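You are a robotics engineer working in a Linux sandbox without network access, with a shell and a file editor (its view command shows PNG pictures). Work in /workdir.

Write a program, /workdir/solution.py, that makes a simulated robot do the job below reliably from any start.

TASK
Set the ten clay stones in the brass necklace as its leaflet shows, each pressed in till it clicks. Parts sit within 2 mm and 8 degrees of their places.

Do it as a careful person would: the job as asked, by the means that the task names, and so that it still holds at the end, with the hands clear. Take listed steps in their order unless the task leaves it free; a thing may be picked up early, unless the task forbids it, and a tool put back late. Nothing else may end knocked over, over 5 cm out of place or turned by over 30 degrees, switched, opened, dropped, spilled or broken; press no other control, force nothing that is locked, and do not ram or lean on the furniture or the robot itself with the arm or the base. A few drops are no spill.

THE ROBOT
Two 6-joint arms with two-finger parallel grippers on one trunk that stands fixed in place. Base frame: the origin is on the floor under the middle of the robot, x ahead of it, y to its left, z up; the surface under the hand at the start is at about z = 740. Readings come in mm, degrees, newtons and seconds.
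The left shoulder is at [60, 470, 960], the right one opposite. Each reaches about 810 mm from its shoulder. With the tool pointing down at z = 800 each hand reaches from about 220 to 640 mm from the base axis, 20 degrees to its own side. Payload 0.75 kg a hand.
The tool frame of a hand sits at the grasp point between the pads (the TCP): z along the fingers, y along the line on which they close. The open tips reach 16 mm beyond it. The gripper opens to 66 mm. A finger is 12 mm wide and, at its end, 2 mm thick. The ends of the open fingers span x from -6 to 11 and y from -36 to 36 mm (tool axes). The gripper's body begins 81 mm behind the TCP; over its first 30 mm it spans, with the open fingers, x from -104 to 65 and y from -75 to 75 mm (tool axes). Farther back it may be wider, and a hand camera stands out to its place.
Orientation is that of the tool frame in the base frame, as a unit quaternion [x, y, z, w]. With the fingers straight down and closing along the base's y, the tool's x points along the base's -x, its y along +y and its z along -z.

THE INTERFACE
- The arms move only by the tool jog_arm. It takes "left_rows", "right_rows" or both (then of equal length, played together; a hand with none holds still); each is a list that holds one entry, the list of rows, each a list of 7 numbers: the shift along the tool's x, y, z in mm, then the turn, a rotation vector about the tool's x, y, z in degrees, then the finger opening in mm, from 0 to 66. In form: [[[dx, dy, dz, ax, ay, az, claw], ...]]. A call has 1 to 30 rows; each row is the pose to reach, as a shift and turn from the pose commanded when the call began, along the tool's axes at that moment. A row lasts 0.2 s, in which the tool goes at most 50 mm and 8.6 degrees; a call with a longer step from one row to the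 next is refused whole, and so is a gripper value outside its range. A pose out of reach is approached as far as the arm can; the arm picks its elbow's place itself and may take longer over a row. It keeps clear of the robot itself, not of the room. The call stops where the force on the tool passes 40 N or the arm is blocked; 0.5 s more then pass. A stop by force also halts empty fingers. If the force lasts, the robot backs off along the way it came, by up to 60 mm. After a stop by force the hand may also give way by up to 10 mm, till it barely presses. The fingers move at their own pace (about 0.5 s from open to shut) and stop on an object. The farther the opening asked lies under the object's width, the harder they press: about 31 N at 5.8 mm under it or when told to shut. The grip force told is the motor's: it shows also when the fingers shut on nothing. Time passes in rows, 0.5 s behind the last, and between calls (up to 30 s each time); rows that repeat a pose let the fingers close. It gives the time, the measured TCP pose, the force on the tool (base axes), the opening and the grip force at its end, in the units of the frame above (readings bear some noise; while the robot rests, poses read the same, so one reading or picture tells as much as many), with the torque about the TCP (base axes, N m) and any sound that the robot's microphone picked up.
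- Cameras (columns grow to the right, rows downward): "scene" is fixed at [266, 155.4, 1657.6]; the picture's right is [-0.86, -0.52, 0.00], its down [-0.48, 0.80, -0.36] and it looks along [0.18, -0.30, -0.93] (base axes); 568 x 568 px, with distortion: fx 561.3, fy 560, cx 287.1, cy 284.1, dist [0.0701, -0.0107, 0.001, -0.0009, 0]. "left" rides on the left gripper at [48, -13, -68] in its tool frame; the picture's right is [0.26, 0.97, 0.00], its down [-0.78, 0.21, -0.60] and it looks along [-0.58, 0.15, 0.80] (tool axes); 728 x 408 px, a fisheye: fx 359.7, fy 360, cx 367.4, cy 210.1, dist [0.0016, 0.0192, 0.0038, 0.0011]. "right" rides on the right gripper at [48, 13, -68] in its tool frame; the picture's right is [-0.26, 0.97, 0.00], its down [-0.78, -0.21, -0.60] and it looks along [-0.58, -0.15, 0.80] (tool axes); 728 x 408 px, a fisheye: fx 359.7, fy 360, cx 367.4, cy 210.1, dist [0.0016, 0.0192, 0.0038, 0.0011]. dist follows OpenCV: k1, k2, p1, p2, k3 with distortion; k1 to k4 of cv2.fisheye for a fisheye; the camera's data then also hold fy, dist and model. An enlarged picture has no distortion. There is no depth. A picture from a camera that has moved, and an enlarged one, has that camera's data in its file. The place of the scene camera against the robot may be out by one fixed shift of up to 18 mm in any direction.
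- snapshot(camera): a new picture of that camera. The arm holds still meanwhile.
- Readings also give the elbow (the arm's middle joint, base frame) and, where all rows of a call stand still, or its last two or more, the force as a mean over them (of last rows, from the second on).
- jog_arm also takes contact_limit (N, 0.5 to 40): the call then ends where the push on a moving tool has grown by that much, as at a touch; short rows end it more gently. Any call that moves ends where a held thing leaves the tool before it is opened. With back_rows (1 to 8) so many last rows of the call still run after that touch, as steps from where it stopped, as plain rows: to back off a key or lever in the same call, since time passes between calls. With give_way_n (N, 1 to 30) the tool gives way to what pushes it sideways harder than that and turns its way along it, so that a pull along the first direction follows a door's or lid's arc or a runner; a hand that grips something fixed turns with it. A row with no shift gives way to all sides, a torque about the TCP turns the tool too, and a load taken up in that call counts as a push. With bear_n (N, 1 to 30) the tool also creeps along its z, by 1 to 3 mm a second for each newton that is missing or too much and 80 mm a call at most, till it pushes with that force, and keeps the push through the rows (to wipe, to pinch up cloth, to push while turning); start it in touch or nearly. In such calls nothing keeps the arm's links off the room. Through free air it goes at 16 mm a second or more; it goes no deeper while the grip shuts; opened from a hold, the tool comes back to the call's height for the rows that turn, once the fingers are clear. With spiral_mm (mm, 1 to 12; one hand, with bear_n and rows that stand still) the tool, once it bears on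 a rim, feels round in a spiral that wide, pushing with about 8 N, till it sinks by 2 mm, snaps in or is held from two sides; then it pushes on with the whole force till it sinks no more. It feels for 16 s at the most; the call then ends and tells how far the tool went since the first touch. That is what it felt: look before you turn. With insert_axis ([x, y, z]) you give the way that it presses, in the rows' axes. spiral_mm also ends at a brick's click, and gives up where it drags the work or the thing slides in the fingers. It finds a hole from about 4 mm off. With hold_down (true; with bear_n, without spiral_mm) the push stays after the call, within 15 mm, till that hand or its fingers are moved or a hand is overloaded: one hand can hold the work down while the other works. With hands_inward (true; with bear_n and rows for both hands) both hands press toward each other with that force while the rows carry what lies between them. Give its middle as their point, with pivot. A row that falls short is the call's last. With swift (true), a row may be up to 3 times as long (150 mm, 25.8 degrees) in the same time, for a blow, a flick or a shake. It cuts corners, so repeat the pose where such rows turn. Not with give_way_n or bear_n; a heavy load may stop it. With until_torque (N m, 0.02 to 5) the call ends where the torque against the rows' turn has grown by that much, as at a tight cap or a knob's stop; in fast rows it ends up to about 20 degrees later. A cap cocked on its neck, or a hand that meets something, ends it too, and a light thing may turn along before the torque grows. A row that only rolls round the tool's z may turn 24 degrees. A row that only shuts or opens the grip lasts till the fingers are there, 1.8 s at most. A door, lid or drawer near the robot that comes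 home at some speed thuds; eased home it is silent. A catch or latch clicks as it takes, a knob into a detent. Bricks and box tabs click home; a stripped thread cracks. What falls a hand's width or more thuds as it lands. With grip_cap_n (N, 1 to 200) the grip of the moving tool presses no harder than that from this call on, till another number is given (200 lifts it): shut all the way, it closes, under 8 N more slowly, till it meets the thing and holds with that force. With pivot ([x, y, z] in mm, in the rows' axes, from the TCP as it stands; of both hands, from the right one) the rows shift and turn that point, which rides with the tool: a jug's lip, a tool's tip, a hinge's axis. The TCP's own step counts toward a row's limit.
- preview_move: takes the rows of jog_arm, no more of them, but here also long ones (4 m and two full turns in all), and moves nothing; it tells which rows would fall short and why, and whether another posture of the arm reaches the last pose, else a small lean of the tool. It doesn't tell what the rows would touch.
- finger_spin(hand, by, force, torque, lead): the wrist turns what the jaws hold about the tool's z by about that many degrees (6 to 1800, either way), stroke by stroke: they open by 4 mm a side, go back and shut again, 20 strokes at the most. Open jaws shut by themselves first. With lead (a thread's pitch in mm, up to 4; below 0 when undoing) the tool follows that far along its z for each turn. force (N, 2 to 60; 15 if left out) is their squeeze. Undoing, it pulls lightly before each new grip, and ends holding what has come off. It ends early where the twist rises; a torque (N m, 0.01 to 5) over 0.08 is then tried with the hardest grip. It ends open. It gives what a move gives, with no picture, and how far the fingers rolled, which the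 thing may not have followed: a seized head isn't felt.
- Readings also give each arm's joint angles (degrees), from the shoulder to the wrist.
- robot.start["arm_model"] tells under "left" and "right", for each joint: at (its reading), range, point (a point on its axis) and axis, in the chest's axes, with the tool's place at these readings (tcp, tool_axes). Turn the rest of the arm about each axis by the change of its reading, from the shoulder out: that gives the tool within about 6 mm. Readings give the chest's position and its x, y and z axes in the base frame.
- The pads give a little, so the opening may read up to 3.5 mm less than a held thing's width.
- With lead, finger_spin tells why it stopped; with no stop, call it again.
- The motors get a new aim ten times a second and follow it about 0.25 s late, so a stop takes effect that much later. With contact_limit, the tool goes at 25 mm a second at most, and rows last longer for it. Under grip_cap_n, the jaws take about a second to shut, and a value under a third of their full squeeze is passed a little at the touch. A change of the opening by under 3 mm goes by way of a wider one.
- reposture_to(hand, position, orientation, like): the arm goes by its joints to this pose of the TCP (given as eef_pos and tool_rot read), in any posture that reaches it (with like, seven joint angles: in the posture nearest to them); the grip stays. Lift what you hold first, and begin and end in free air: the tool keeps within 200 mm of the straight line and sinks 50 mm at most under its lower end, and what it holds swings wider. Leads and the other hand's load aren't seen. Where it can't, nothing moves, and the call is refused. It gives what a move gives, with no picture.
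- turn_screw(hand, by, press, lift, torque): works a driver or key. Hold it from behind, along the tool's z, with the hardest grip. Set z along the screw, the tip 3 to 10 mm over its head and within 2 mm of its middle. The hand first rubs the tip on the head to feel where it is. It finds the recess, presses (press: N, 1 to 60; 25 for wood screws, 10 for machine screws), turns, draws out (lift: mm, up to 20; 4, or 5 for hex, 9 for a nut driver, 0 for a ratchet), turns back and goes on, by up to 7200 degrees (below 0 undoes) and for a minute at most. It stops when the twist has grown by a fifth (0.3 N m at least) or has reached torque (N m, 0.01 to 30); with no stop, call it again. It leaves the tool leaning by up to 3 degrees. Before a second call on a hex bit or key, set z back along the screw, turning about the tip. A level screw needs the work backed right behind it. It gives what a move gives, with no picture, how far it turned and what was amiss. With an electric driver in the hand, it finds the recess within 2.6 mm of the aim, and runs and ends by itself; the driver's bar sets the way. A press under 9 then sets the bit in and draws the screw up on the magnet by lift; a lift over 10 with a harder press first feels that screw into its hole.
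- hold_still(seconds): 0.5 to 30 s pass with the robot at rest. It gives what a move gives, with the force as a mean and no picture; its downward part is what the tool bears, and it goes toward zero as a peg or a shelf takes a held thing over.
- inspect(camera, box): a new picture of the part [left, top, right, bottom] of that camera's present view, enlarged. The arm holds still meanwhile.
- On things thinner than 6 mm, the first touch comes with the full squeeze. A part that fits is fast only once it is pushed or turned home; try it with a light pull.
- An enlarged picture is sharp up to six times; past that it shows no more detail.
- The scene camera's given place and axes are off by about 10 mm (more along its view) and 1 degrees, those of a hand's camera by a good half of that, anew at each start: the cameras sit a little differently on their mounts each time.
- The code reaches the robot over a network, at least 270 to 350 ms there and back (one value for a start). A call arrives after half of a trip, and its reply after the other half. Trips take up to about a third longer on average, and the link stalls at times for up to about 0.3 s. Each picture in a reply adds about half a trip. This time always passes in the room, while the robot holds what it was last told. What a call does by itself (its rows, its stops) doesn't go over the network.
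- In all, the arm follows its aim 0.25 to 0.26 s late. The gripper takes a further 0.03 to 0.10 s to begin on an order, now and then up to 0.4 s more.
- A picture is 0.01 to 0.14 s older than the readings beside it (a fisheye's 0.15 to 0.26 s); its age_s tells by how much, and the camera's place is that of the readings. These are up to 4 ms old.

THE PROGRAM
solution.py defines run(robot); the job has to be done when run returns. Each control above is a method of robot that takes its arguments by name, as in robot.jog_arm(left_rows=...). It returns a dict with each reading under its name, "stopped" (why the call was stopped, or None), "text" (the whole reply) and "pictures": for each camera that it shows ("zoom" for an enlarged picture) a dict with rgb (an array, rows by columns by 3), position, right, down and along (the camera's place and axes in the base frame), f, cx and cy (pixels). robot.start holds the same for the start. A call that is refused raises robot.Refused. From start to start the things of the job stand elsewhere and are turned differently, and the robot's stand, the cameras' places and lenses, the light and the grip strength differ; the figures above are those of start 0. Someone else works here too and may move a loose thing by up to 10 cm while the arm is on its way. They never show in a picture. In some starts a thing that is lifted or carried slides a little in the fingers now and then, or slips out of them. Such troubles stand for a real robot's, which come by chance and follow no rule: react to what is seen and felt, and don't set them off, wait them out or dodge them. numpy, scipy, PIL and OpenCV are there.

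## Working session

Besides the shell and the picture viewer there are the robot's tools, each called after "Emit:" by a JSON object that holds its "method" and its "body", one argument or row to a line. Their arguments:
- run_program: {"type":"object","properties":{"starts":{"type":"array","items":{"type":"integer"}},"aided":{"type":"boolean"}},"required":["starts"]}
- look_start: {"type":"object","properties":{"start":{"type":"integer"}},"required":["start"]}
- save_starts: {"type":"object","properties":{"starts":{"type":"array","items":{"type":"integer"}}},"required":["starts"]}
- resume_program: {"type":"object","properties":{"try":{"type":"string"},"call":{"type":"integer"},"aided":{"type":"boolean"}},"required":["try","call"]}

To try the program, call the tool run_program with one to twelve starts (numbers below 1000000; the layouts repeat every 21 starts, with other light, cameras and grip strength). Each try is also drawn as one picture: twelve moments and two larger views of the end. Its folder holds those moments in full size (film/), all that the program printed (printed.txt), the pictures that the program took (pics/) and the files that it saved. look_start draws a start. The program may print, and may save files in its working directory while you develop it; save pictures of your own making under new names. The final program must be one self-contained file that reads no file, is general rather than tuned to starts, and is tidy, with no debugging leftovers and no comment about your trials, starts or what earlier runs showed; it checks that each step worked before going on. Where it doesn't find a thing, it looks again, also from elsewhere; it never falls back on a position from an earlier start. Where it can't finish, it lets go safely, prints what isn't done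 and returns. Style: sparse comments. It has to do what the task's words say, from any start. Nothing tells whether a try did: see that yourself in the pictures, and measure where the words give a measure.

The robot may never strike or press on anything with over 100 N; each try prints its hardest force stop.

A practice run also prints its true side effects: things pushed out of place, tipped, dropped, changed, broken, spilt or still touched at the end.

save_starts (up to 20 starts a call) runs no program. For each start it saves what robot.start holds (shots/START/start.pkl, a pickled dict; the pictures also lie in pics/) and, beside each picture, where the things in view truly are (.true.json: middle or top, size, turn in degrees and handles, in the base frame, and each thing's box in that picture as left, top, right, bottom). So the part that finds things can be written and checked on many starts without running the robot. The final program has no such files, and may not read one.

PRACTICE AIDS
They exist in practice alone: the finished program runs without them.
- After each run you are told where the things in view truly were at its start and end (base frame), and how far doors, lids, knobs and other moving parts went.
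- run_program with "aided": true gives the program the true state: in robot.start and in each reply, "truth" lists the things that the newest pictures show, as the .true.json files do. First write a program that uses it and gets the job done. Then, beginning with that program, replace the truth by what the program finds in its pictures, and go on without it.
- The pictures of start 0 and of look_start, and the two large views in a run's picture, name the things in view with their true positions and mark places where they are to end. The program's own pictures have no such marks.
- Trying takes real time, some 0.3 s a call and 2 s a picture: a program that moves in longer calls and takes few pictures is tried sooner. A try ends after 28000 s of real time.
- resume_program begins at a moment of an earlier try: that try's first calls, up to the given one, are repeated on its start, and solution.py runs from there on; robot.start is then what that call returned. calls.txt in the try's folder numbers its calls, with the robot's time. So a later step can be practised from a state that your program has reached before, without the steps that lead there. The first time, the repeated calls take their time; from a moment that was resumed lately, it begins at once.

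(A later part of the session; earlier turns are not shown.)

```bash
cd /workdir; cat parts/70_bench.py parts/80_job.py; cat dev/harness.py dev/util.py
```

```text
PAD_HALF = np.array([122.5, 110.0])
PAD_EDGE = resample(*[PAD_HALF * np.array([(1, 1), (-1, 1), (-1, -1), (1, -1)])] * 2, 200)
SURVEY = ((-90, 225), (100, 225))
WIDER_SURVEY = ((-160, 70), (160, 70), (0, 40), (-170, 200), (170, 200), (0, 200), (-120, 330), (120, 330), (0, 330))


class Stone:
    def __init__(self, kind, pose):
        self.kind, self.pose = kind, pose

    @property
    def place(self):
        return apply(self.pose, self.kind.middle)

    def seen_at(self, pose):
        turn = yaw_of(self.pose) - yaw_of(pose)
        self.pose = pose @ level(0, 0, 0, turn - wrap(turn, self.kind.period))


class Bench:
    """What is known about the things on the table, and the looking that keeps it up to date."""

    def __init__(self, robot):
        self.arms = [Arm(robot, side) for side in ('left', 'right')]
        self.necklace = Necklace(self.arms)
        self.pad, self.loose, self.busy = self.necklace.pose, [], None

    def park(self, arm):
        arm.travel(tool_pose((300, 430 * arm.sign, 900), -20 * arm.sign), PAD + 90)

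    def use(self, arm):
        if self.busy not in (None, arm):
            self.park(self.busy)
        self.busy = arm
        return arm

    def prepare(self):
        """Calibrates both arms on their fingers and on the necklace, and looks for the stones."""
        self.busy = self.arms[1]
        for arm in self.arms:
            self.use(arm)
            for shift in (0, 50, -50):
                arm.travel(tool_pose((370 + shift, 290 * arm.sign - 65, 880), -10 * arm.sign + shift))
                if arm.find_mount():
                    break
            else:
                raise Trouble(f'the {arm.side} fingers were not found in their camera')
            self.find_necklace(arm, ((305, 0), (210, -40), (210, 45)))
            if arm is self.arms[0]:
                self.pad = self.necklace.pose
            self.survey([(x, y * arm.sign) for x, y in SURVEY], lambda: len(self.loose) >= len(SETTINGS), [arm])

    def find_necklace(self, arm, stands, held=None):
        """Measures the necklace from as many of the stands (distance, turn) as given, with more stands to spare."""
        wanted = len(stands)
        for distance, turn in stands + ((340, 30), (340, -30), (260, 60), (260, -60), (380, 0)):
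            arm.travel(vantage([arm], self.necklace.pose[:3, 3], distance, turn)[1])
            view = arm.look()
            fit = self.necklace.measure(view, held, search=True)
            say('necklace', arm.side, fit and (fit.matched, round(fit.share, 2)), self.necklace.place)  #dev
            if fit and fit.matched > 120:
                self.necklace.learn(view, fit)
                for each in self.arms:
                    each.fence = min(self.necklace.place[0], self.pad[0, 3] if self.loose else np.inf) + 132
                wanted -= 1
                if not wanted:
                    return
        raise Trouble('the necklace was not found')

    def on_pad(self, place):
        return (abs(apply(inv(self.pad), place)[:2]) < PAD_HALF).all()

    def floor(self, place):
        return PAD if self.on_pad(place) else TABLE

    def in_setting(self, kind, pose):
        """Whether what looks like a stone is one already set, or the bare brass of a setting."""
        place = apply(inv(self.necklace.pose), pose[:3, 3])
        return any(norm(place[:2] - (x, y)) < each.radius and (kind is YELLOW or (each is kind and index in self.necklace.filled))
                   for index, (each, x, y) in enumerate(SETTINGS))

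    def note_stones(self, view, centre, half):
        """Enters the stones that the view shows around a place in the list, and gives them."""
        ground, seen = Ground(view, centre, half, TABLE + 6), []
        for kind in KINDS:
            for pose in ground.stones(kind, self.floor):
                if self.in_setting(kind, pose):
                    continue
                known = [stone for stone in self.loose
                         if stone.kind is kind and norm((stone.pose - pose)[:2, 3]) < kind.radius + 6]
                if not known:
                    known = [Stone(kind, pose)]
                    self.loose += known
                known[0].seen_at(pose)
                seen.append(known[0])
        say('stones', [(s.kind.name[:5], *unscrew(s.pose)[[0, 1, 2, 5]].round(1).tolist()) for s in seen])  #dev
        return seen

    def survey(self, places, done, arms=None, turn=0.0):
        """Looks at places, given against the pad, until done."""
        for place in places:
            if done():
                break
            point = apply(self.pad, (*place, TABLE - PAD))
            arm, pose = vantage(arms or self.arms, point, 280, turn)
            self.use(arm).opening = 62.0
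            arm.travel(pose)
            self.note_stones(arm.look(), point, 230)

    def stones(self, kind, wanted, last_place=None):
        """The loose stones of a kind. Where too few are known, it looks for more, nearest to last_place first."""
        def known():
            return [stone for stone in self.loose if stone.kind is kind]
        places = np.array([(x, y * side) for side in (1, -1) for x, y in SURVEY + WIDER_SURVEY], float)
        if last_place is not None:
            lost = apply(inv(self.pad), last_place)[:2]
            places = np.vstack([lost, places[np.argsort(norm(places - lost, axis=1))]])
        self.survey(places, lambda: len(known()) >= wanted)
        self.survey(places, known, turn=60.0)
        return known()

    def obstacles(self, stone, low):
        """Outline points of what the fingers could meet; low for a stone that lies on the table."""
        necklace = self.necklace.pose
        bodies = [(each.kind, each.pose) for each in self.loose if each is not stone]
        bodies += [(SETTINGS[index][0], necklace @ seat(index)) for index in self.necklace.filled]
        points = [apply(pose, lift(kind.outline[::10], 0)) for kind, pose in bodies]
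        if low:
            points.append(apply(self.pad, lift(PAD_EDGE, 0)))
        return np.vstack(points + [np.zeros((0, 3))])[:, :2]


RESTS = ((-88, 66), (-88, -66), (30, 0))
STONE_HEIGHT = 10.4


class Setter:
    """Carries one stone after the other to its setting and presses it in."""

    def __init__(self, bench):
        self.bench, self.necklace = bench, bench.necklace
        self.arm, self.stone, self.held = None, None, None
        self.last_place = {}

    def route(self, stone, index):
        """The stop at which the stone lies, and its first hop toward the setting."""
        bench, kind, necklace = self.bench, stone.kind, self.necklace.pose
        others = bench.obstacles(stone, False)
        brass = np.vstack([others, apply(necklace, RIMS[0])[:, :2]])
        start = Stop(bench.arms, kind, stone.pose, bench.obstacles(stone, stone.pose[2, 3] < PAD - 4))
        rests = [Stop(bench.arms, kind, necklace @ level(x, y, 0), brass) for x, y in RESTS]
        rests = [rest for rest in rests if norm(brass - rest.pose[:2, 3], axis=1).min() > kind.radius + 2]
        return start, plan(bench.arms, kind, start, Stop(bench.arms, kind, necklace @ seat(index), others, index), rests)

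    def choose(self, indices):
        """The stone and the setting to do next, among the settings of one step."""
        kind = SETTINGS[indices[0]][0]
        stones = self.bench.stones(kind, len(indices), self.last_place.pop(kind, None))
        if not stones:
            raise Trouble(f'no {kind.name} stone was found')
        costs = np.array([[self.route(stone, index)[1].cost for index in indices] for stone in stones])
        pairs = list(zip(*linear_sum_assignment(costs)))
        row, column = min(pairs, key=lambda pair: (self.route(stones[pair[0]], indices[pair[1]])[1].arm is not self.bench.busy,
                                                   costs[pair]))
        return stones[row], indices[column]

    def lose(self, stone, reason):
        self.bench.loose.remove(stone)
        self.last_place[stone.kind] = stone.place
        raise Trouble(f'the {stone.kind.name} stone {reason}')

    def approach(self, stone, index):
        """Brings a hand above the stone and looks at it closely. Gives the hop and the room for the fingers."""
        for _ in range(4):
            before = stone.pose
            start, hop = self.route(stone, index)
            say('hop', stone.kind.name, index, hop.arm.side, 'cost %.1f' % hop.cost, hop.grip, hop.pitch, hop.turn, hop.stop.setting)  #dev
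            if hop.cost >= BLOCKED:
                raise Trouble(f'the {stone.kind.name} stone is out of reach')
            arm = self.arm = self.bench.use(hop.arm)
            arm.opening = 50.0
            arm.travel(raised(hop.grasp(stone.pose), 38))
            known = len(self.bench.loose)
            if stone not in self.bench.note_stones(arm.look(), stone.place, 110):
                self.lose(stone, 'is not where it was')
            if norm((stone.pose - before)[:2, 3]) < 8 and abs(wrap(yaw_of(stone.pose) - yaw_of(before))) < 12 \
                    and known == len(self.bench.loose):
                break
        return hop, start.room[hop.grip // 9]

    def pick(self, stone, hop, room):
        arm, kind = hop.arm, stone.kind
        width = kind.width(hop.grip)
        arm.opening = width + 2 * float(np.clip((room - 4) / 1.6, 2.5, 9))
        arm.move(raised(hop.grasp(stone.pose), 1.5))
        for tries in range(5):
            view = arm.look(NARROW)
            fit = fit_stone(view, kind, [inv(view.camera) @ stone.pose], spread(3, 3, 1, 0.3, 0.3, 4), 3)
            if not fit:
                self.lose(stone, 'is not between the fingers')
            goal = hop.grasp(view.camera @ fit.pose)
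            miss = unscrew(inv(goal) @ arm.pose)
            height = arm.pose[2, 3] - goal[2, 3]
            say('pick', fit.matched, round(fit.share, 2), fit.change, 'miss', miss, 'h %.1f' % height)  #dev
            if -1.3 < height < 0.8 + 0.2 * tries and abs(miss[0]) < 1.6 and abs(miss[1]) < 2.5 and abs(miss[5]) < 4:
                break
            arm.nudge(goal, (4, 0, 16))
        else:
            raise Trouble(f'the fingers did not get round the {kind.name} stone')
        arm.grip(0)
        say('width', arm.width, width)  #dev
        if not width - 4.5 < arm.width < width + 2:
            raise Trouble(f'the grip on the {kind.name} stone failed')
        in_hand = arm.mount @ fit.pose
        across = apply(in_hand, lift(kind.outline, 5))[:, 1]
        self.held = inv(arm.mount) @ frame((0, -(across.min() + across.max()) / 2, 0)) @ in_hand
        self.stone = stone

    def carry(self, spot):
        """Holds the stone above a spot, given against the necklace."""
        arm = self.arm
        goal = self.necklace.pose @ raised(spot, 24) @ inv(arm.mount @ self.held)
        arm.travel(goal, goal[2, 3])

    def see_held(self, view, free):
        """Follows the stone in the fingers."""
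        kind = self.stone.kind
        if self.arm.width < kind.width(0) - 5:
            raise Trouble(f'the {kind.name} stone has left the fingers')
        fit = fit_stone(view, kind, [self.held], spread(0.8, 0.8, 0.6, 1, 1, 2), 1.5)
        if not fit:
            guesses = [self.held @ frame(shift) for shift in ((0, 0, 0), (0, 0, -2), (2, 0, 0), (-2, 0, 0), (0, 2, 0), (0, -2, 0))]
            fit = fit_stone(view, kind, guesses, spread(2, 2, 2, 5, 5, 5), 3)
        say('held', fit and (fit.matched, round(fit.share, 2), fit.change))  #dev
        if not fit:
            raise Trouble(f'the {kind.name} stone was not seen in the fingers')
        if free or norm(fit.change[:3]) > 0.7:
            self.held = fit.pose

    def sight(self, spot, first=False, free=True):
        """The held stone's pose against a spot of the necklace."""
        view = self.arm.look(MIDDLE)
        if free:
            self.see_held(view, first)
        body = apply(self.held, self.stone.kind.body)
        fit = self.necklace.measure(view, body)
        if not fit and free:
            self.necklace.loosen(60, 15)
            self.bench.find_necklace(self.arm, ((280, 0),), body)
            self.carry(spot)
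            view = self.arm.look(MIDDLE)
            fit = self.necklace.measure(view, body)
        if not fit:
            raise Trouble('the setting was not seen')
        if free:
            self.necklace.learn(view, fit)
        offset = inv(fit.pose @ spot) @ self.held
        say('rel', unscrew(offset), 'neck', fit.matched, round(fit.share, 2), fit.change)  #dev
        return offset

    def steer(self, offset, height, free=True):
        arm = self.arm
        in_hand = arm.mount @ self.held
        arm.nudge(arm.pose @ in_hand @ inv(offset) @ frame((0, 0, height)) @ inv(in_hand), in_hand[:3, 3], free)

    def insert(self, spot):
        """Lowers the held stone into the cup."""
        self.carry(spot)
        offset = self.sight(spot, first=True)
        for _ in range(3):
            for tries in range(7):
                turn = unscrew(offset)[3:]
                if offset[2, 3] < 10.5 and norm(offset[:2, 3]) < 0.45 + 0.1 * tries and norm(turn) < 2 + 0.3 * tries:
                    break
                self.steer(offset, np.clip(offset[2, 3], 6.5, 8.5))
                offset = self.sight(spot, free=offset[2, 3] > 5.5)
            for _ in range(2):
                self.steer(offset, 2.3, free=False)
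                offset = self.sight(spot, free=False)
                if offset[2, 3] < 3.7:
                    return
            self.arm.lean(4, (self.arm.mount @ self.held)[:3, 3])
            offset = self.sight(spot, free=False)
            self.necklace.loosen(1, 0.7)
            if offset[2, 3] < 3.9:
                return
            self.steer(offset, 10)
            offset = self.sight(spot, first=True)
        raise Trouble(f'the {self.stone.kind.name} stone did not enter its setting')

    def release(self, hop):
        arm, stone = self.arm, self.stone
        room = hop.stop.room[(hop.turn + hop.grip) // 9 % len(YAWS)]
        stone.pose = arm.pose @ arm.mount @ self.held
        arm.grip(stone.kind.width(hop.grip) + 2 * float(np.clip((room - 4) / 1.6, 2.5, 7)))
        self.held = None
        arm.move(raised(arm.pose, 16))

    def set_down(self, hop):
        """Puts the held stone on the pad."""
        spot = inv(self.necklace.pose) @ hop.stop.pose @ level(0, 0, 0, hop.turn)
        self.carry(spot)
        for _ in range(4):
            view = self.arm.look(NARROW)
            self.see_held(view, True)
            offset = inv(self.necklace.pose @ spot) @ view.camera @ self.held
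            say('down', unscrew(offset))  #dev
            if offset[2, 3] < 1.2:
                break
            self.steer(offset, 0, free=False)
        self.release(hop)
        self.stone.pose = self.necklace.pose @ spot

    def see_seated(self, view, index, turn):
        """The pose of a stone against its seat, and the seat's pose in the camera frame."""
        kind = SETTINGS[index][0]
        self.necklace.filled[index] = turn
        necklace = self.necklace.measure(view)
        if not necklace:
            return None, None
        self.necklace.learn(view, necklace)
        spot = necklace.pose @ seat(index) @ level(0, 0, 0, turn)
        mask = self.necklace.mask(view, necklace.pose, norm(spot[:3, 3]) - 1)
        fit = fit_stone(view, kind, [spot, spot @ frame((0, 0, 2.5))], spread(0.5, 0.5, 1.5, 2, 2, 2), 1.5, mask, necklace.pose)
        say('seated', fit and (fit.matched, round(fit.share, 2), unscrew(inv(spot) @ fit.pose)), 'neck', necklace.matched, round(necklace.share, 2), necklace.change)  #dev
        return fit and inv(spot) @ fit.pose, spot

    def press(self, index, turn):
        """Presses on the stone with the closed fingertips until it clicks."""
        arm, kind = self.arm, SETTINGS[index][0]
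        self.necklace.loosen(1, 0.7)
        arm.grip(0)
        view = arm.look(MIDDLE)
        offset, spot = self.see_seated(view, index, turn)
        if spot is None:
            raise Trouble('the setting was not seen')
        top = apply(view.camera @ spot, kind.middle + (0, 0, STONE_HEIGHT))
        tip = np.array([3.65 - 4.9 * np.clip(arm.pose[2, 0] / 0.05, -1, 1), 0, 16])
        arm.nudge(frame(top - apply(arm.pose, tip)) @ arm.pose, tip, free=False)
        for force in (8, 6, 6, 6):
            arm.lean(force, tip)
            say('press', force, arm.reply[arm.side + '_wrist_force'], apply(arm.pose, tip) - top)  #dev
            if arm.sounds[-1:] == ['snap']:
                break
        arm.move(raised(arm.pose, 22))
        self.necklace.loosen(1, 0.7)
        self.see_seated(arm.look(MIDDLE), index, turn)
        say('SOUNDS', index, arm.sounds)  #dev

    def set_stone(self, stone, index):
        for _ in range(4):
            hop, room = self.approach(stone, index)
            self.pick(stone, hop, room)
            if hop.stop.setting is not None:
                break
            self.set_down(hop)
        else:
            raise Trouble(f'the {stone.kind.name} stone could not be turned for its setting')
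        self.arm.sounds.clear()
        self.insert(level(*SETTINGS[index][1:], 0, hop.turn))
        self.release(hop)
        self.bench.loose.remove(stone)
        self.press(index, hop.turn)

    def recover(self):
        """Lets go of what is held and lifts the hand."""
        arm = self.bench.busy
        arm.grip(max(arm.width + 8, 20))
        self.held = None
        arm.move(raised(arm.pose, 40))

    def do_step(self, kind):
        for _ in range(6):
            indices = [index for index, (each, _, _) in enumerate(SETTINGS) if each is kind and index not in self.necklace.filled]
            if not indices:
                return
            try:
                self.set_stone(*self.choose(indices))
            except Trouble as trouble:
                print(f'Trying again: {trouble}.')
                self.recover()


def run(robot):
    bench = Bench(robot)
    try:
        bench.prepare()
        setter = Setter(bench)
        for kind in KINDS:
            setter.do_step(kind)
        bench.park(bench.busy)
    except Trouble as trouble:
        print(f'Stopped: {trouble}.')
    missing = [kind.name for index, (kind, _, _) in enumerate(SETTINGS) if index not in bench.necklace.filled]
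    print('Not set: ' + ', '.join(missing) if missing else 'All ten stones are set.')


# ---- development harness
import pickle, time, traceback
np.set_printoptions(suppress=True, linewidth=250, precision=2)
LOG = []
class Rec:
    n = 0; t = 0.
    def __init__(s, robot):
        s.r = robot; s.start = robot.start; s.Refused = robot.Refused; LOG.append(('start', {}, robot.start))
    def __getattr__(s, n):
        def f(**k):
            Rec.n += 1
            r = getattr(s.r, n)(**k); Rec.t = r.get('time_s', Rec.t); q = r
            if n == 'inspect':
                p = dict(r['pictures']['zoom']); p['rgb'] = cv2.imencode('.jpg', p['rgb'], [cv2.IMWRITE_JPEG_QUALITY, 97])[1]; q = dict(r, pictures={'zoom': p})
            LOG.append((n, k, q)); return r
        return f
def note(*a): LOG.append(('note', a[0], pickle.loads(pickle.dumps(a[1:]))))
SAID = []
def say(*a):
    SAID.append(' '.join(str(x) for x in (Rec.n, '%.0fs' % Rec.t) + a))
def print(*a):
    import builtins
    say('PRINT', *a); builtins.print(Rec.n, '%.0fs' % Rec.t, *a)
job = run
def run(robot):
    try: job(Rec(robot))
    finally:
        pickle.dump(LOG, open('log.pkl', 'wb')); open('said.txt', 'w').write('\n'.join(SAID) + '\n')
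import sys,pickle,glob; sys.path.insert(0,'/workdir/dev')
from lib import *
np.set_printoptions(suppress=True, linewidth=220, precision=2)
def load(run):
    L=pickle.load(open(glob.glob(f'/workdir/runs/{run}*/log.pkl')[0],'rb')); return L
def pic(r):
    p=dict(r['pictures']['zoom'])
    if p['rgb'].ndim<3: p['rgb']=cv2.imdecode(p['rgb'],1)
    return p
class Fake:
    def __init__(s,L): s.start=L[0][2]
def draw(v,pts,im=None,col=(0,0,255),size=None):
    if im is None: im=np.ascontiguousarray(np.clip(255*(v.rgb[...,::-1]/255)**.7,0,255).astype('u1'))
    for u in v.project(pts): cv2.circle(im,tuple(int(round(x*8)) for x in np.clip(u,-9000,9000)),10,col,-1,cv2.LINE_AA,3)
    return im
def sheet(ims,cols,w,name='v/a.png'):
    ims=[cv2.resize(i,(w,w),interpolation=cv2.INTER_AREA) for i in ims]; ims+=[0*ims[0]]*(-len(ims)%cols)
    cv2.imwrite('/workdir/'+name,np.vstack([np.hstack(ims[i:i+cols]) for i in range(0,len(ims),cols)]))

def replay(run):
    """yields (call, view, notes after it) with the arm state as logged"""
    L=load(run); arms={s:Arm(Fake(L),s) for s in('left','right')}; i=0; out={}; cur=None
    for j,(n,k,r) in enumerate(L):
        if n not in('note','start'): i+=1; cur=None
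        if n=='inspect':
            cur=out[i]=dict(pic=r,side=k['camera'],box=k['box'],notes=[],arms=arms)
        elif n=='note' and cur is not None and k!='follow':
            if k=='look': cur['look']=r
            else: cur['notes'].append((k,r))
    return L,out
def view(e):
    import copy
    a=copy.copy(e['arms'][e['side']]); _,a.joints,a.errors,a.mount,a.gain,a.width,a.aim=e['look'][:7]
    return View(pic(e['pic']),a)
def notes(e,k): return [r for kk,r in e['notes'] if kk==k]
```

```bash
cd /workdir; cat dev/t24.py; echo ------; cat dev/t25.py; echo -----; cat dev/t20.py; ls runs/011_start4 runs/011_start4/film; cat runs/011_start4/said.txt | head -150
```

```text
from util import *
import lib,time
L,V=replay('011'); ims=[]; out=[]
nk=Necklace([])
for c,e in V.items():
    N=notes(e,'neckfit')
    if not N or c>420: continue
    v=view(e); r=N[0]; pose=r[0]@inv(screw(r[3])); hidden=None
    nk.filled={i:seat(i,t) for i,t in r[4].items()}
    for s in notes(e,'stonefit'):
        k=[k for k in KINDS if k.name==s[0]][0]; hidden=apply(s[1],k.body)
        if s[5] is not None: nk.filled.pop(min(nk.filled,key=lambda i:norm((pose@seat(i)-s[1])[:3,3])))
    if c in(267,290): i=7 if c==267 else 8; nk.filled.pop(i); hidden=apply(pose@seat(i),above_lip(YELLOW,seat(i))+(0,0,1))
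    if hidden is None and e['box'][0]==200: hidden=last
    last=hidden
    nk.predict=lambda v:(pose,None,spread(.5,.5,.4,.1,.1,.2))
    t=time.time(); lib.note=lambda *a:out.append(a); f=nk.measure(v,hidden); o=out[-1]
    print(c,len(nk.filled),'old',r[1],round(r[2],2),r[3],'new',o[2],round(o[3],2),o[4],'%.2f'%(time.time()-t))
    if c in map(int,sys.argv[1:]):
        im=draw(v,np.zeros((0,3))); m=v.clear.copy(); hidden is None or v.cover(m,hidden,.6)
        for ed in nk.edges(v,o[1],m):
            P=apply(o[1],ed.shape(0)[0]); vis=v.sample(ed.mask,v.project(P)[None],cv2.INTER_NEAREST)[0]>0; draw(v,P[vis],im)
            for u in ed.find(o[1],3)[1]: cv2.circle(im,tuple(int(round(x*8)) for x in u),10,(0,255,0),-1,cv2.LINE_AA,3)
        ims.append(im)
sheet(ims,3,640)
------
from util import *
import lib,time
mode=sys.argv[1]
def sq(v,i): return np.sqrt(v.rgb[...,i]+10)
View.brass={'mid':View.brass,'ratio':lambda v:14*(v.rgb[...,0]-v.rgb[...,2])/(v.rgb[...,0]+v.rgb[...,2]+20),
 'tanh':lambda v:5*np.tanh(1.5*(sq(v,0)-sq(v,2))/4)}[mode]
L,V=replay('011'); out=[]; R={}; rng=np.random.default_rng(0)
nk=Necklace([]); lib.note=lambda *a:out.append(a)
for c,e in V.items():
    N=notes(e,'neckfit')
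    if not N or c>420: continue
    v=view(e); r=N[0]; pose=r[0]@inv(screw(r[3])); hidden=None
    nk.filled={i:seat(i,t) for i,t in r[4].items()}
    for s in notes(e,'stonefit'):
        k=[k for k in KINDS if k.name==s[0]][0]; hidden=apply(s[1],k.body)
        if s[5] is not None: nk.filled.pop(min(nk.filled,key=lambda i:norm((pose@seat(i)-s[1])[:3,3])))
    if c in(267,290): i=7 if c==267 else 8; nk.filled.pop(i); hidden=apply(pose@seat(i),above_lip(YELLOW,seat(i))+(0,0,1))
    if hidden is None and e['box'][0]==200: hidden=last
    last=hidden
    if e['box'][0]!=200: continue
    nk.predict=lambda v:(pose,None,spread(.5,.5,.4,.1,.1,.2)); nk.measure(v,hidden); true=out[-1][1]
    R.setdefault(0,[]).append((0,out[-1][3],out[-1][2],c))
    for d in (1.5,2.5,3.5,5,8):
        a=rng.uniform(0,6.28); pose=true@level(d*np.cos(a),d*np.sin(a),0,rng.normal()*.5); nk.measure(v,hidden); o=out[-1]
        ctr=inv(true)@np.array([0,0,100,1.]); R.setdefault(d,[]).append((norm((o[1]@ctr-true@ctr)[:3]),o[3],o[2],c))
for d,x in R.items():
    x=np.array(x); ok=x[:,0]<.7; print(d,np.median(x[:,1]).round(2),'ok',ok.mean().round(2),'good share',np.sort(x[ok,1])[:4],'bad share',np.sort(x[~ok,1])[-5:],x[~ok][np.argsort(x[~ok,1])[-3:]].round(1).tolist())
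-----
from util import *
L,V=replay(sys.argv[1]); ims=[]
for c in map(int,sys.argv[2:]):
    e=V[c]; v=view(e); im=draw(v,np.zeros((0,3)))
    for r in notes(e,'neckfit'): draw(v,apply(r[0],RIMS[0]),im); print(c,'neck',r[1:4])
    for r in notes(e,'stonefit'):
        k=[k for k in KINDS if k.name==r[0]][0]
        p=stone_edges(v,k,v.clear,r[5]).shape(r[1])[0]; draw(v,apply(r[1],p),im,(0,255,0)); print(c,r[0],r[2:4])
    cv2.putText(im,str(c),(10,30),0,1,(255,255,255),2); ims.append(im)
sheet(ims,3,600)
runs/011_start4:
calls.txt
film
film.png
log.pkl
pics
printed.txt
said.txt
solution.py

runs/011_start4/film:
00_0s.png
01_44s.png
02_72s.png
03_107s.png
04_136s.png
05_197s.png
06_247s.png
07_346s.png
08_433s.png
09_600s.png
10_704s.png
11_825s.png
8 14s necklace left (609, np.float64(0.94)) [450. -50.   0.]
10 18s necklace left (599, np.float64(0.95)) [494.6  -42.05   0.33]
12 23s necklace left (480, np.float64(0.92)) [494.75 -42.17   0.  ]
14 28s stones [('small', 538.4, 180.5, 739.5, 35.2), ('pink ', 378.0, 119.3, 739.6, -20.3), ('teal ', 430.9, 119.3, 736.7, 11.3), ('yello', 489.8, 224.5, 740.1, -1.1), ('purpl', 616.8, 164.6, 738.1, 31.8)]
16 33s stones [('small', 537.2, 180.0, 739.1, 35.2), ('yello', 488.8, 224.3, 740.0, 3.2), ('purpl', 614.2, 163.8, 737.2, 34.9)]
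24 49s necklace right (585, np.float64(0.9)) [493.83 -42.4   -0.17]
26 52s necklace right (457, np.float64(0.93)) [490.68 -36.74  -0.23]
28 58s necklace right (623, np.float64(0.97)) [490.78 -36.48  -0.  ]
30 64s stones [('large', 484.2, -296.9, 740.7, -4.5), ('small', 459.1, -210.0, 740.0, 33.5), ('pink ', 375.0, -246.3, 738.2, 38.2), ('yello', 538.2, -198.1, 740.1, -2.0)]
32 68s stones [('large', 483.2, -294.9, 739.9, -4.4), ('yello', 536.2, -196.3, 740.0, 1.0)]
32 68s hop large daisy 0 right cost 0.4 45 -4 0 0
34 72s stones [('large', 575.8, -276.0, 741.5, -6.4), ('yello', 537.3, -196.2, 740.3, 5.5)]
34 72s PRINT Trying again: the large daisy stone is not where it was.
36 75s hop large daisy 0 right cost 0.3 36 -8 0 0
38 78s stones [('large', 579.2, -274.3, 741.1, -6.4)]
40 80s pick 179 0.93 [-0.04 -0.09  0.05 -0.01  0.05 -0.07] miss [-0.11  0.22 -3.74 -0.23  0.12  0.26] h 3.7
42 82s pick 177 0.92 [-0.26 -0.16  0.09  0.01  0.05 -0.05] miss [-0.43  0.09 -0.33 -0.2  -0.   -0.09] h 0.4
43 84s width 32.1 33.998705384181825
45 88s held (178, np.float64(0.93), array([-0.18, -0.3 , -0.05, -0.21,  0.2 ,  0.06]))
45 88s rel [-0.82 -1.23 18.58 -0.88  0.55 -0.26] neck 242 0.93 [-0.23 -0.45  0.27 -0.03 -0.11 -0.02]
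47 90s held (179, np.float64(0.93), array([-0.05, -0.02,  0.05, -0.04,  0.06,  0.01]))
47 90s rel [ 1.53  1.01  8.09 -0.44 -0.06 -0.11] neck 207 0.89 [-0.05 -0.27  0.32 -0.05 -0.07 -0.02]
49 91s held (180, np.float64(0.94), array([-0.06, -0.03,  0.06, -0.07,  0.06,  0.02]))
49 91s rel [-0.24 -0.82  6.71 -0.92  0.35 -0.11] neck 197 0.89 [-0.08 -0.03  0.2  -0.05 -0.06 -0.03]
51 93s held (180, np.float64(0.94), array([-0.02, -0.01,  0.02, -0.05,  0.04,  0.02]))
51 93s rel [-1.32 -0.47  6.21 -0.86  0.61  0.26] neck 199 0.88 [-0.02 -0.23  0.24 -0.03 -0.08 -0.02]
53 95s held (181, np.float64(0.94), array([-0.05, -0.03,  0.06, -0.06,  0.05,  0.02]))
53 95s rel [ 0.25 -0.04  5.86 -0.68  0.2  -0.19] neck 193 0.87 [-0.07 -0.16 -0.1  -0.03 -0.04 -0.02]
55 97s rel [ 0.45  0.05  4.2  -0.56  0.04 -0.03] neck 179 0.81 [-0.15  0.13  0.38 -0.02 -0.05 -0.01]
57 99s rel [ 0.76  0.3   2.8  -0.52 -0.16 -0.02] neck 183 0.84 [ 0.12  0.04  0.44 -0.01 -0.04 -0.01]
61 104s seated (158, np.float64(0.93), array([-0.18, -0.08,  1.21, -0.12,  0.32,  0.08])) neck 225 0.93 [-0.26  0.15  0.04 -0.02  0.02  0.02]
63 107s    !! snap None
63 107s press 8 [7.3, 10.1, 17.4] [ 0.95 -0.39  0.9 ]
65 108s seated (183, np.float64(0.95), array([-0.18, -0.09,  0.12, -0.53,  0.61, -0.05])) neck 253 0.95 [ 0.03 -0.13  0.28 -0.    0.05  0.05]
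65 108s SOUNDS 0 ['snap']
65 108s hop small daisy 2 right cost 0.1 0 0 72 2
67 112s stones [('small', 457.8, -209.6, 739.8, 33.5), ('yello', 536.1, -198.0, 740.4, 1.4)]
69 114s pick 106 0.88 [ 0.3   0.04 -0.08 -0.03 -0.07 -0.05] miss [ 0.68 -1.42 -1.3   0.06 -0.08 -0.  ] h 1.3
71 116s pick 103 0.86 [ 0.35  0.    0.16 -0.03 -0.07 -0.14] miss [ 0.48  1.02  0.89 -0.4  -0.2  -0.32] h -0.9
72 118s width 23.5 24.999048076604282
74 122s held (103, np.float64(0.86), array([ 0.33, -0.17,  0.32,  0.1 , -0.63,  0.39]))
74 122s rel [-2.52  2.45 20.3   0.65 -0.05  0.17] neck 143 0.91 [ 0.13 -0.29  0.23 -0.07 -0.06 -0.03]
76 123s held (102, np.float64(0.85), array([ 0.06,  0.04,  0.01,  0.17, -0.26,  0.09]))
76 123s rel [-1.05 -0.97  8.05 -0.16 -0.21  0.1 ] neck 109 0.9 [-0.08  0.13  0.29 -0.07 -0.04 -0.06]
78 125s held (102, np.float64(0.85), array([ 0.07,  0.03, -0.  ,  0.15, -0.29,  0.11]))
78 125s rel [ 0.99  0.05  7.54  0.09 -0.71 -0.01] neck 116 0.93 [-0.03  0.01  0.25 -0.07 -0.02 -0.06]
80 127s held (100, np.float64(0.83), array([ 0.06,  0.03, -0.  ,  0.19, -0.25,  0.06]))
80 127s rel [-0.2   0.87  7.31  0.3  -0.33 -0.03] neck 113 0.91 [-0.15  0.05  0.32 -0.06 -0.03 -0.04]
82 129s held (102, np.float64(0.85), array([ 0.06,  0.03,  0.01,  0.17, -0.28,  0.09]))
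82 129s rel [ 0.64  0.12  7.21  0.1  -0.53  0.02] neck 117 0.92 [ 0.09  0.02  0.25 -0.07 -0.02 -0.06]
84 131s rel [ 1.4  -0.58  4.9  -0.11 -0.83  0.04] neck 103 0.87 [ 0.09 -0.33  0.1  -0.05 -0.01 -0.06]
86 133s rel [ 0.6  -0.27  3.3   0.01 -0.6   0.03] neck 92 0.84 [ 0.02 -0.   -0.01 -0.06 -0.01 -0.03]
90 138s seated (68, np.float64(0.8), array([ 0.45,  0.02,  1.28,  0.44, -0.64,  0.73])) neck 160 0.87 [-0.13  0.1   0.21 -0.1  -0.01  0.01]
92 141s    !! snap None
92 141s press 8 [-5.4, -5.0, 11.3] [2.8  0.37 0.63]
94 143s seated (98, np.float64(0.82), array([ 0.19, -0.04, -0.24, -0.26,  0.15, -0.3 ])) neck 198 0.92 [-0.12 -0.37  0.02 -0.06  0.03 -0.03]
94 143s SOUNDS 2 ['snap']
94 143s hop small daisy 1 left cost 1.5 0 -16 288 1
98 155s stones [('small', 534.5, 186.6, 739.1, 35.9)]
100 158s pick 105 0.88 [-0.25  0.03  0.72 -0.22 -0.05 -0.21] miss [ 0.79 -3.37 -3.36  0.11 -0.33  0.2 ] h 3.0
102 159s pick 109 0.91 [-0.43 -0.16  0.79 -0.23 -0.08 -0.21] miss [ 0.58  1.83  1.09 -0.88 -0.42 -0.28] h -1.2
103 161s width 23.3 24.999048076604282
106 168s held (102, np.float64(0.94), array([ 0.3 ,  0.41,  0.49,  0.4 , -0.44,  0.91]))
106 168s rel [ 0.    0.62 20.03  0.73 -0.13  1.29] neck 170 0.96 [ 0.35  0.19  0.57 -0.02  0.03 -0.06]
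108 170s held (102, np.float64(0.94), array([-0.03,  0.02,  0.05,  0.2 , -0.08,  0.1 ]))
108 170s rel [-1.64 -0.43  6.36  0.73  0.34  0.28] neck 137 0.84 [ 0.09  0.02  0.52 -0.01  0.01 -0.  ]
110 172s held (102, np.float64(0.94), array([-0.03,  0.03,  0.04,  0.22, -0.07,  0.12]))
110 172s rel [-2.13 -0.85  4.05  0.68  0.52  0.27] neck 121 0.88 [-0.25  0.02  0.55 -0.01  0.03 -0.04]
112 174s rel [ 0.1  -0.05  5.24  0.88  0.01  0.28] neck 133 0.82 [ 0.07 -0.26  0.44  0.01  0.   -0.  ]
114 176s rel [ 2.7   1.01  5.92  1.2  -0.64  0.35] neck 146 0.85 [0.06 0.06 0.48 0.   0.   0.  ]
116 178s rel [ 2.46  0.83  5.14  1.19 -0.61  0.35] neck 144 0.84 [-0.01  0.04  0.2   0.02 -0.01  0.  ]
118 180s rel [0.26 1.34 3.26 1.38 0.07 0.35] neck 120 0.77 [ 0.07  0.12  0.47 -0.    0.04 -0.02]
122 185s seated (115, np.float64(0.96), array([ 0.13, -0.34,  0.77, -0.48,  0.31,  0.84])) neck 147 0.9 [ 0.01 -0.32  0.21  0.06  0.07 -0.08]
123 187s    !! snap None
124 188s press 8 [-1.3, 3.0, 14.6] [0.96 0.43 0.99]
126 190s seated (113, np.float64(0.94), array([-0.03,  0.02, -0.45, -0.65,  0.46,  0.87])) neck 174 0.91 [ 0.08  0.16 -0.04  0.08  0.08  0.  ]
126 190s SOUNDS 1 ['snap']
126 190s hop pink square 3 left cost 2.1 0 16 90 3
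128 194s stones [('pink ', 375.9, 125.1, 739.4, -19.1), ('teal ', 428.0, 126.7, 738.7, 14.0)]
130 197s pick 106 0.88 [-0.46 -0.02  0.95 -0.05  0.02 -0.04] miss [ 0.26 -0.96  0.27  0.07  0.01 -0.06] h -0.2
131 198s width 17.8 18.999683961432623
134 206s held (44, np.float64(1.0), array([0.26, 0.17, 0.53, 0.08, 0.1 , 0.06]))
134 206s rel [ 3.96  1.28 20.53  0.54 -0.3  -0.14] neck 120 0.82 [ 0.28 -1.35  0.52 -0.05  0.09  0.05]
136 208s held (43, np.float64(0.98), array([ 0.01, -0.01,  0.09, -0.04, -0.22, -0.09]))
136 208s rel [ 0.21 -0.02  7.41  0.44  0.68 -0.01] neck 100 0.81 [ 0.04  0.05  0.31  0.   -0.08  0.05]
138 209s rel [-0.49 -0.54  3.86  0.18  0.92  0.2 ] neck 88 0.79 [-0.03 -0.2   0.25 -0.01 -0.04 -0.11]
140 211s rel [ 0.49 -0.03  2.89  0.26  0.54 -0.  ] neck 87 0.78 [ 0.15  0.09  0.17 -0.   -0.02 -0.16]
144 217s seated (46, np.float64(0.85), array([ 0.16,  0.02,  1.9 , -0.57, -2.41,  1.01])) neck 170 0.86 [ 0.01 -0.36  0.13 -0.08  0.07 -0.12]
145 219s    !! snap None
146 220s press 8 [-7.3, 6.3, 15.5] [0.64 1.07 1.31]
148 222s seated (60, np.float64(0.95), array([ 0.5 ,  0.17,  0.16, -1.01, -2.01,  0.25])) neck 188 0.88 [-0.21  0.26  0.22 -0.06  0.05  0.03]
148 222s SOUNDS 3 ['snap']
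148 222s hop pink square 4 right cost 0.6 0 0 90 4
152 234s stones [('pink ', 376.1, -247.0, 739.4, 38.5), ('teal ', 343.0, -191.1, 738.8, 89.6)]
152 234s hop pink square 4 right cost 0.5 0 0 90 4
154 237s stones [('pink ', 375.9, -246.9, 739.3, 38.6), ('teal ', 342.8, -191.0, 738.6, 89.9)]
156 239s pick 118 0.98 [-0.4   0.14  0.78 -0.04 -0.07 -0.2 ] miss [-3.    0.03 -2.83  0.18 -0.27 -0.2 ] h 2.8
158 241s pick 111 0.92 [-0.23  0.33  0.6  -0.02 -0.05 -0.18] miss [ 0.96 -0.1   1.02  0.11  0.84  0.13] h -1.0
159 243s width 18.0 18.999683961432623
161 247s held (56, np.float64(1.0), array([ 0.57, -0.06,  0.69,  0.23, -0.04, -0.09]))
161 247s rel [-1.3   0.67 19.6   0.79  0.26  0.49] neck 116 0.97 [ 0.32 -0.08 -0.01 -0.02 -0.    0.01]
163 249s held (56, np.float64(1.0), array([-0.11,  0.11,  0.17,  0.14, -0.05,  0.31]))
163 249s rel [-1.    2.31  7.13  1.41  0.37  0.12] neck 93 0.99 [ 0.16  0.28 -0.14 -0.04 -0.02 -0.06]
165 251s held (56, np.float64(1.0), array([-0.13,  0.09,  0.18,  0.12, -0.04,  0.43]))
165 251s rel [ 1.39 -0.42  6.89  0.68 -0.22  0.1 ] neck 101 0.98 [-0.02  0.21 -0.01 -0.05 -0.01 -0.08]
167 253s held (56, np.float64(1.0), array([-0.07,  0.1 ,  0.11,  0.15, -0.04,  0.42]))
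167 253s rel [0.36 0.7  5.92 0.68 0.31 0.11] neck 97 0.98 [ 0.03 -0.04  0.01 -0.05 -0.03 -0.08]
169 255s held (56, np.float64(1.0), array([-0.02,  0.09,  0.05,  0.09, -0.11,  0.37]))
169 255s rel [ 0.55  0.04  5.28  0.44  0.18 -0.28] neck 98 0.99 [ 0.1   0.18 -0.1  -0.05 -0.01 -0.05]
171 257s rel [-0.07 -0.41  4.06  0.15  0.52 -0.04] neck 88 0.97 [ 0.28  0.08 -0.23 -0.04 -0.04 -0.04]
173 259s rel [-0.08 -0.39  3.81  0.12  0.55 -0.02] neck 88 0.98 [ 0.31  0.06 -0.19 -0.04 -0.03 -0.03]
175 261s rel [ 0.14 -0.66  3.67 -0.03  0.43  0.03] neck 88 0.97 [ 0.27  0.11 -0.24 -0.05 -0.03 -0.06]
179 265s seated (78, np.float64(0.99), array([ 0.12,  0.44,  1.46,  1.5 , -1.07,  0.96])) neck 156 0.93 [-0.96 -0.22  0.09 -0.06 -0.02 -0.48]
181 269s    !! snap None
181 269s press 8 [-10.4, -8.8, 9.7] [1.96 0.71 0.88]
183 270s seated (98, np.float64(0.98), array([ 0.33,  0.13, -0.04,  1.99, -1.01,  1.05])) neck 182 0.93 [-0.09  0.29 -0.1  -0.04 -0.04 -0.03]
183 270s SOUNDS 4 ['snap']
183 270s hop teal oval 6 right cost 1.0 0 4 180 6
185 275s stones [('teal ', 342.4, -191.7, 738.3, 90.1)]
187 277s pick 105 0.88 [-0.4   0.15  1.53  0.02 -0.01 -0.65] miss [ 0.77  0.15 -0.54 -0.01  0.11 -0.44] h 0.6
188 279s width 14.7 15.9987411579815
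191 286s held (53, np.float64(0.98), array([-0.11, -0.15,  0.02, -0.08,  0.03,  0.03]))
191 286s rel [ 3.27  1.83 22.59  0.3  -0.62  0.06] neck 89 0.99 [ 0.02 -0.35 -0.21 -0.    0.   -0.01]
193 287s held (52, np.float64(0.96), array([-0.08,  0.02,  0.13,  0.03, -0.04, -0.34]))
193 287s rel [-0.5  -1.32 10.75 -0.41  0.2   0.15] neck 76 0.96 [-0.31 -0.01 -0.31  0.01  0.03 -0.04]
195 289s held (53, np.float64(0.98), array([-0.06,  0.07,  0.17, -0.05, -0.21,  0.13]))
195 289s rel [-0.62  0.7   7.59  0.16  0.19  0.27] neck 73 0.9 [ 0.02 -0.19 -0.38  0.01  0.04 -0.03]
197 291s held (54, np.float64(1.0), array([-0.01,  0.01, -0.05,  0.31, -0.12, -0.33]))
197 291s rel [ 0.24 -0.39  7.42 -0.19 -0.04 -0.24] neck 72 0.9 [-0.2   0.11 -0.23 -0.01  0.03 -0.02]
199 293s rel [ 0.04 -0.34  3.15 -0.15 -0.03  0.18] neck 67 0.88 [ 0.27  0.09 -0.13 -0.01  0.04 -0.03]
203 298s seated (61, np.float64(0.97), array([-0.38,  0.02,  1.43,  0.53, -0.86, -1.18])) neck 76 0.95 [ 0.18  0.09 -0.06 -0.    0.01  0.02]
205 301s    !! snap None
205 301s press 8 [-6.9, -5.8, 12.0] [1.73 1.62 1.01]
207 302s seated (75, np.float64(0.94), array([ 0.35, -0.02,  0.52,  0.83, -0.54,  0.81])) neck 82 0.95 [-0.07 -0.29 -0.14  0.01  0.   -0.11]
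207 302s SOUNDS 6 ['snap']
207 302s hop teal oval 5 left cost 3.0 0 24 180 5
211 316s stones [('teal ', 427.6, 126.7, 738.7, 12.8), ('yello', 487.0, 230.6, 740.7, 2.9)]
213 318s pick 117 0.98 [-0.26 -0.51  1.49  0.01 -0.02  0.99] miss [-1.23 -2.73 -0.02 -0.59 -0.23  0.74] h -0.5
215 320s pick 113 0.94 [-0.68 -0.41  1.45  0.03 -0.    1.  ] miss [-0.29  0.79 -0.04 -1.67  0.2   0.04] h -0.1
216 322s width 14.4 15.9987411579815
219 332s held (37, np.float64(0.97), array([-0.07,  0.41,  0.1 ,  0.38, -0.56,  0.5 ]))
219 332s rel [-0.07  3.47 27.41  1.04 -0.34 -0.03] neck 66 0.92 [-0.33 -1.04 -0.26 -0.01  0.    0.06]
221 333s held (37, np.float64(0.97), array([-0.01, -0.02, -0.26,  0.34, -0.2 , -0.93]))
221 333s rel [-0.19 -1.11  7.79 -0.31 -0.28  0.09] neck 58 0.92 [ 0.22 -0.15 -0.14  0.01  0.    0.06]
223 335s held (36, np.float64(0.95), array([-0.  ,  0.01, -0.28,  0.39, -0.28, -1.12]))
223 335s rel [ 1.39  0.02  6.2  -0.11 -0.73 -0.07] neck 66 0.94 [ 0.13 -0.06 -0.1   0.01  0.01 -0.  ]
225 337s held (37, np.float64(1.0), array([-0.02, -0.02, -0.25,  0.3 , -0.21, -0.94]))
225 337s rel [ 0.07 -0.46  6.19 -0.19 -0.34  0.03] neck 62 0.98 [-0.04 -0.1   0.01  0.01 -0.01  0.04]
227 339s rel [-0.38  0.2   3.16 -0.04 -0.15 -0.04] neck 58 0.95 [ 0.22 -0.07 -0.06  0.01 -0.02  0.08]
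231 344s seated (43, np.float64(1.0), array([-0.16, -0.01,  1.76, -0.94, -1.03, -1.09])) neck 69 0.99 [-0.01  0.04 -0.12  0.01 -0.    0.03]
```

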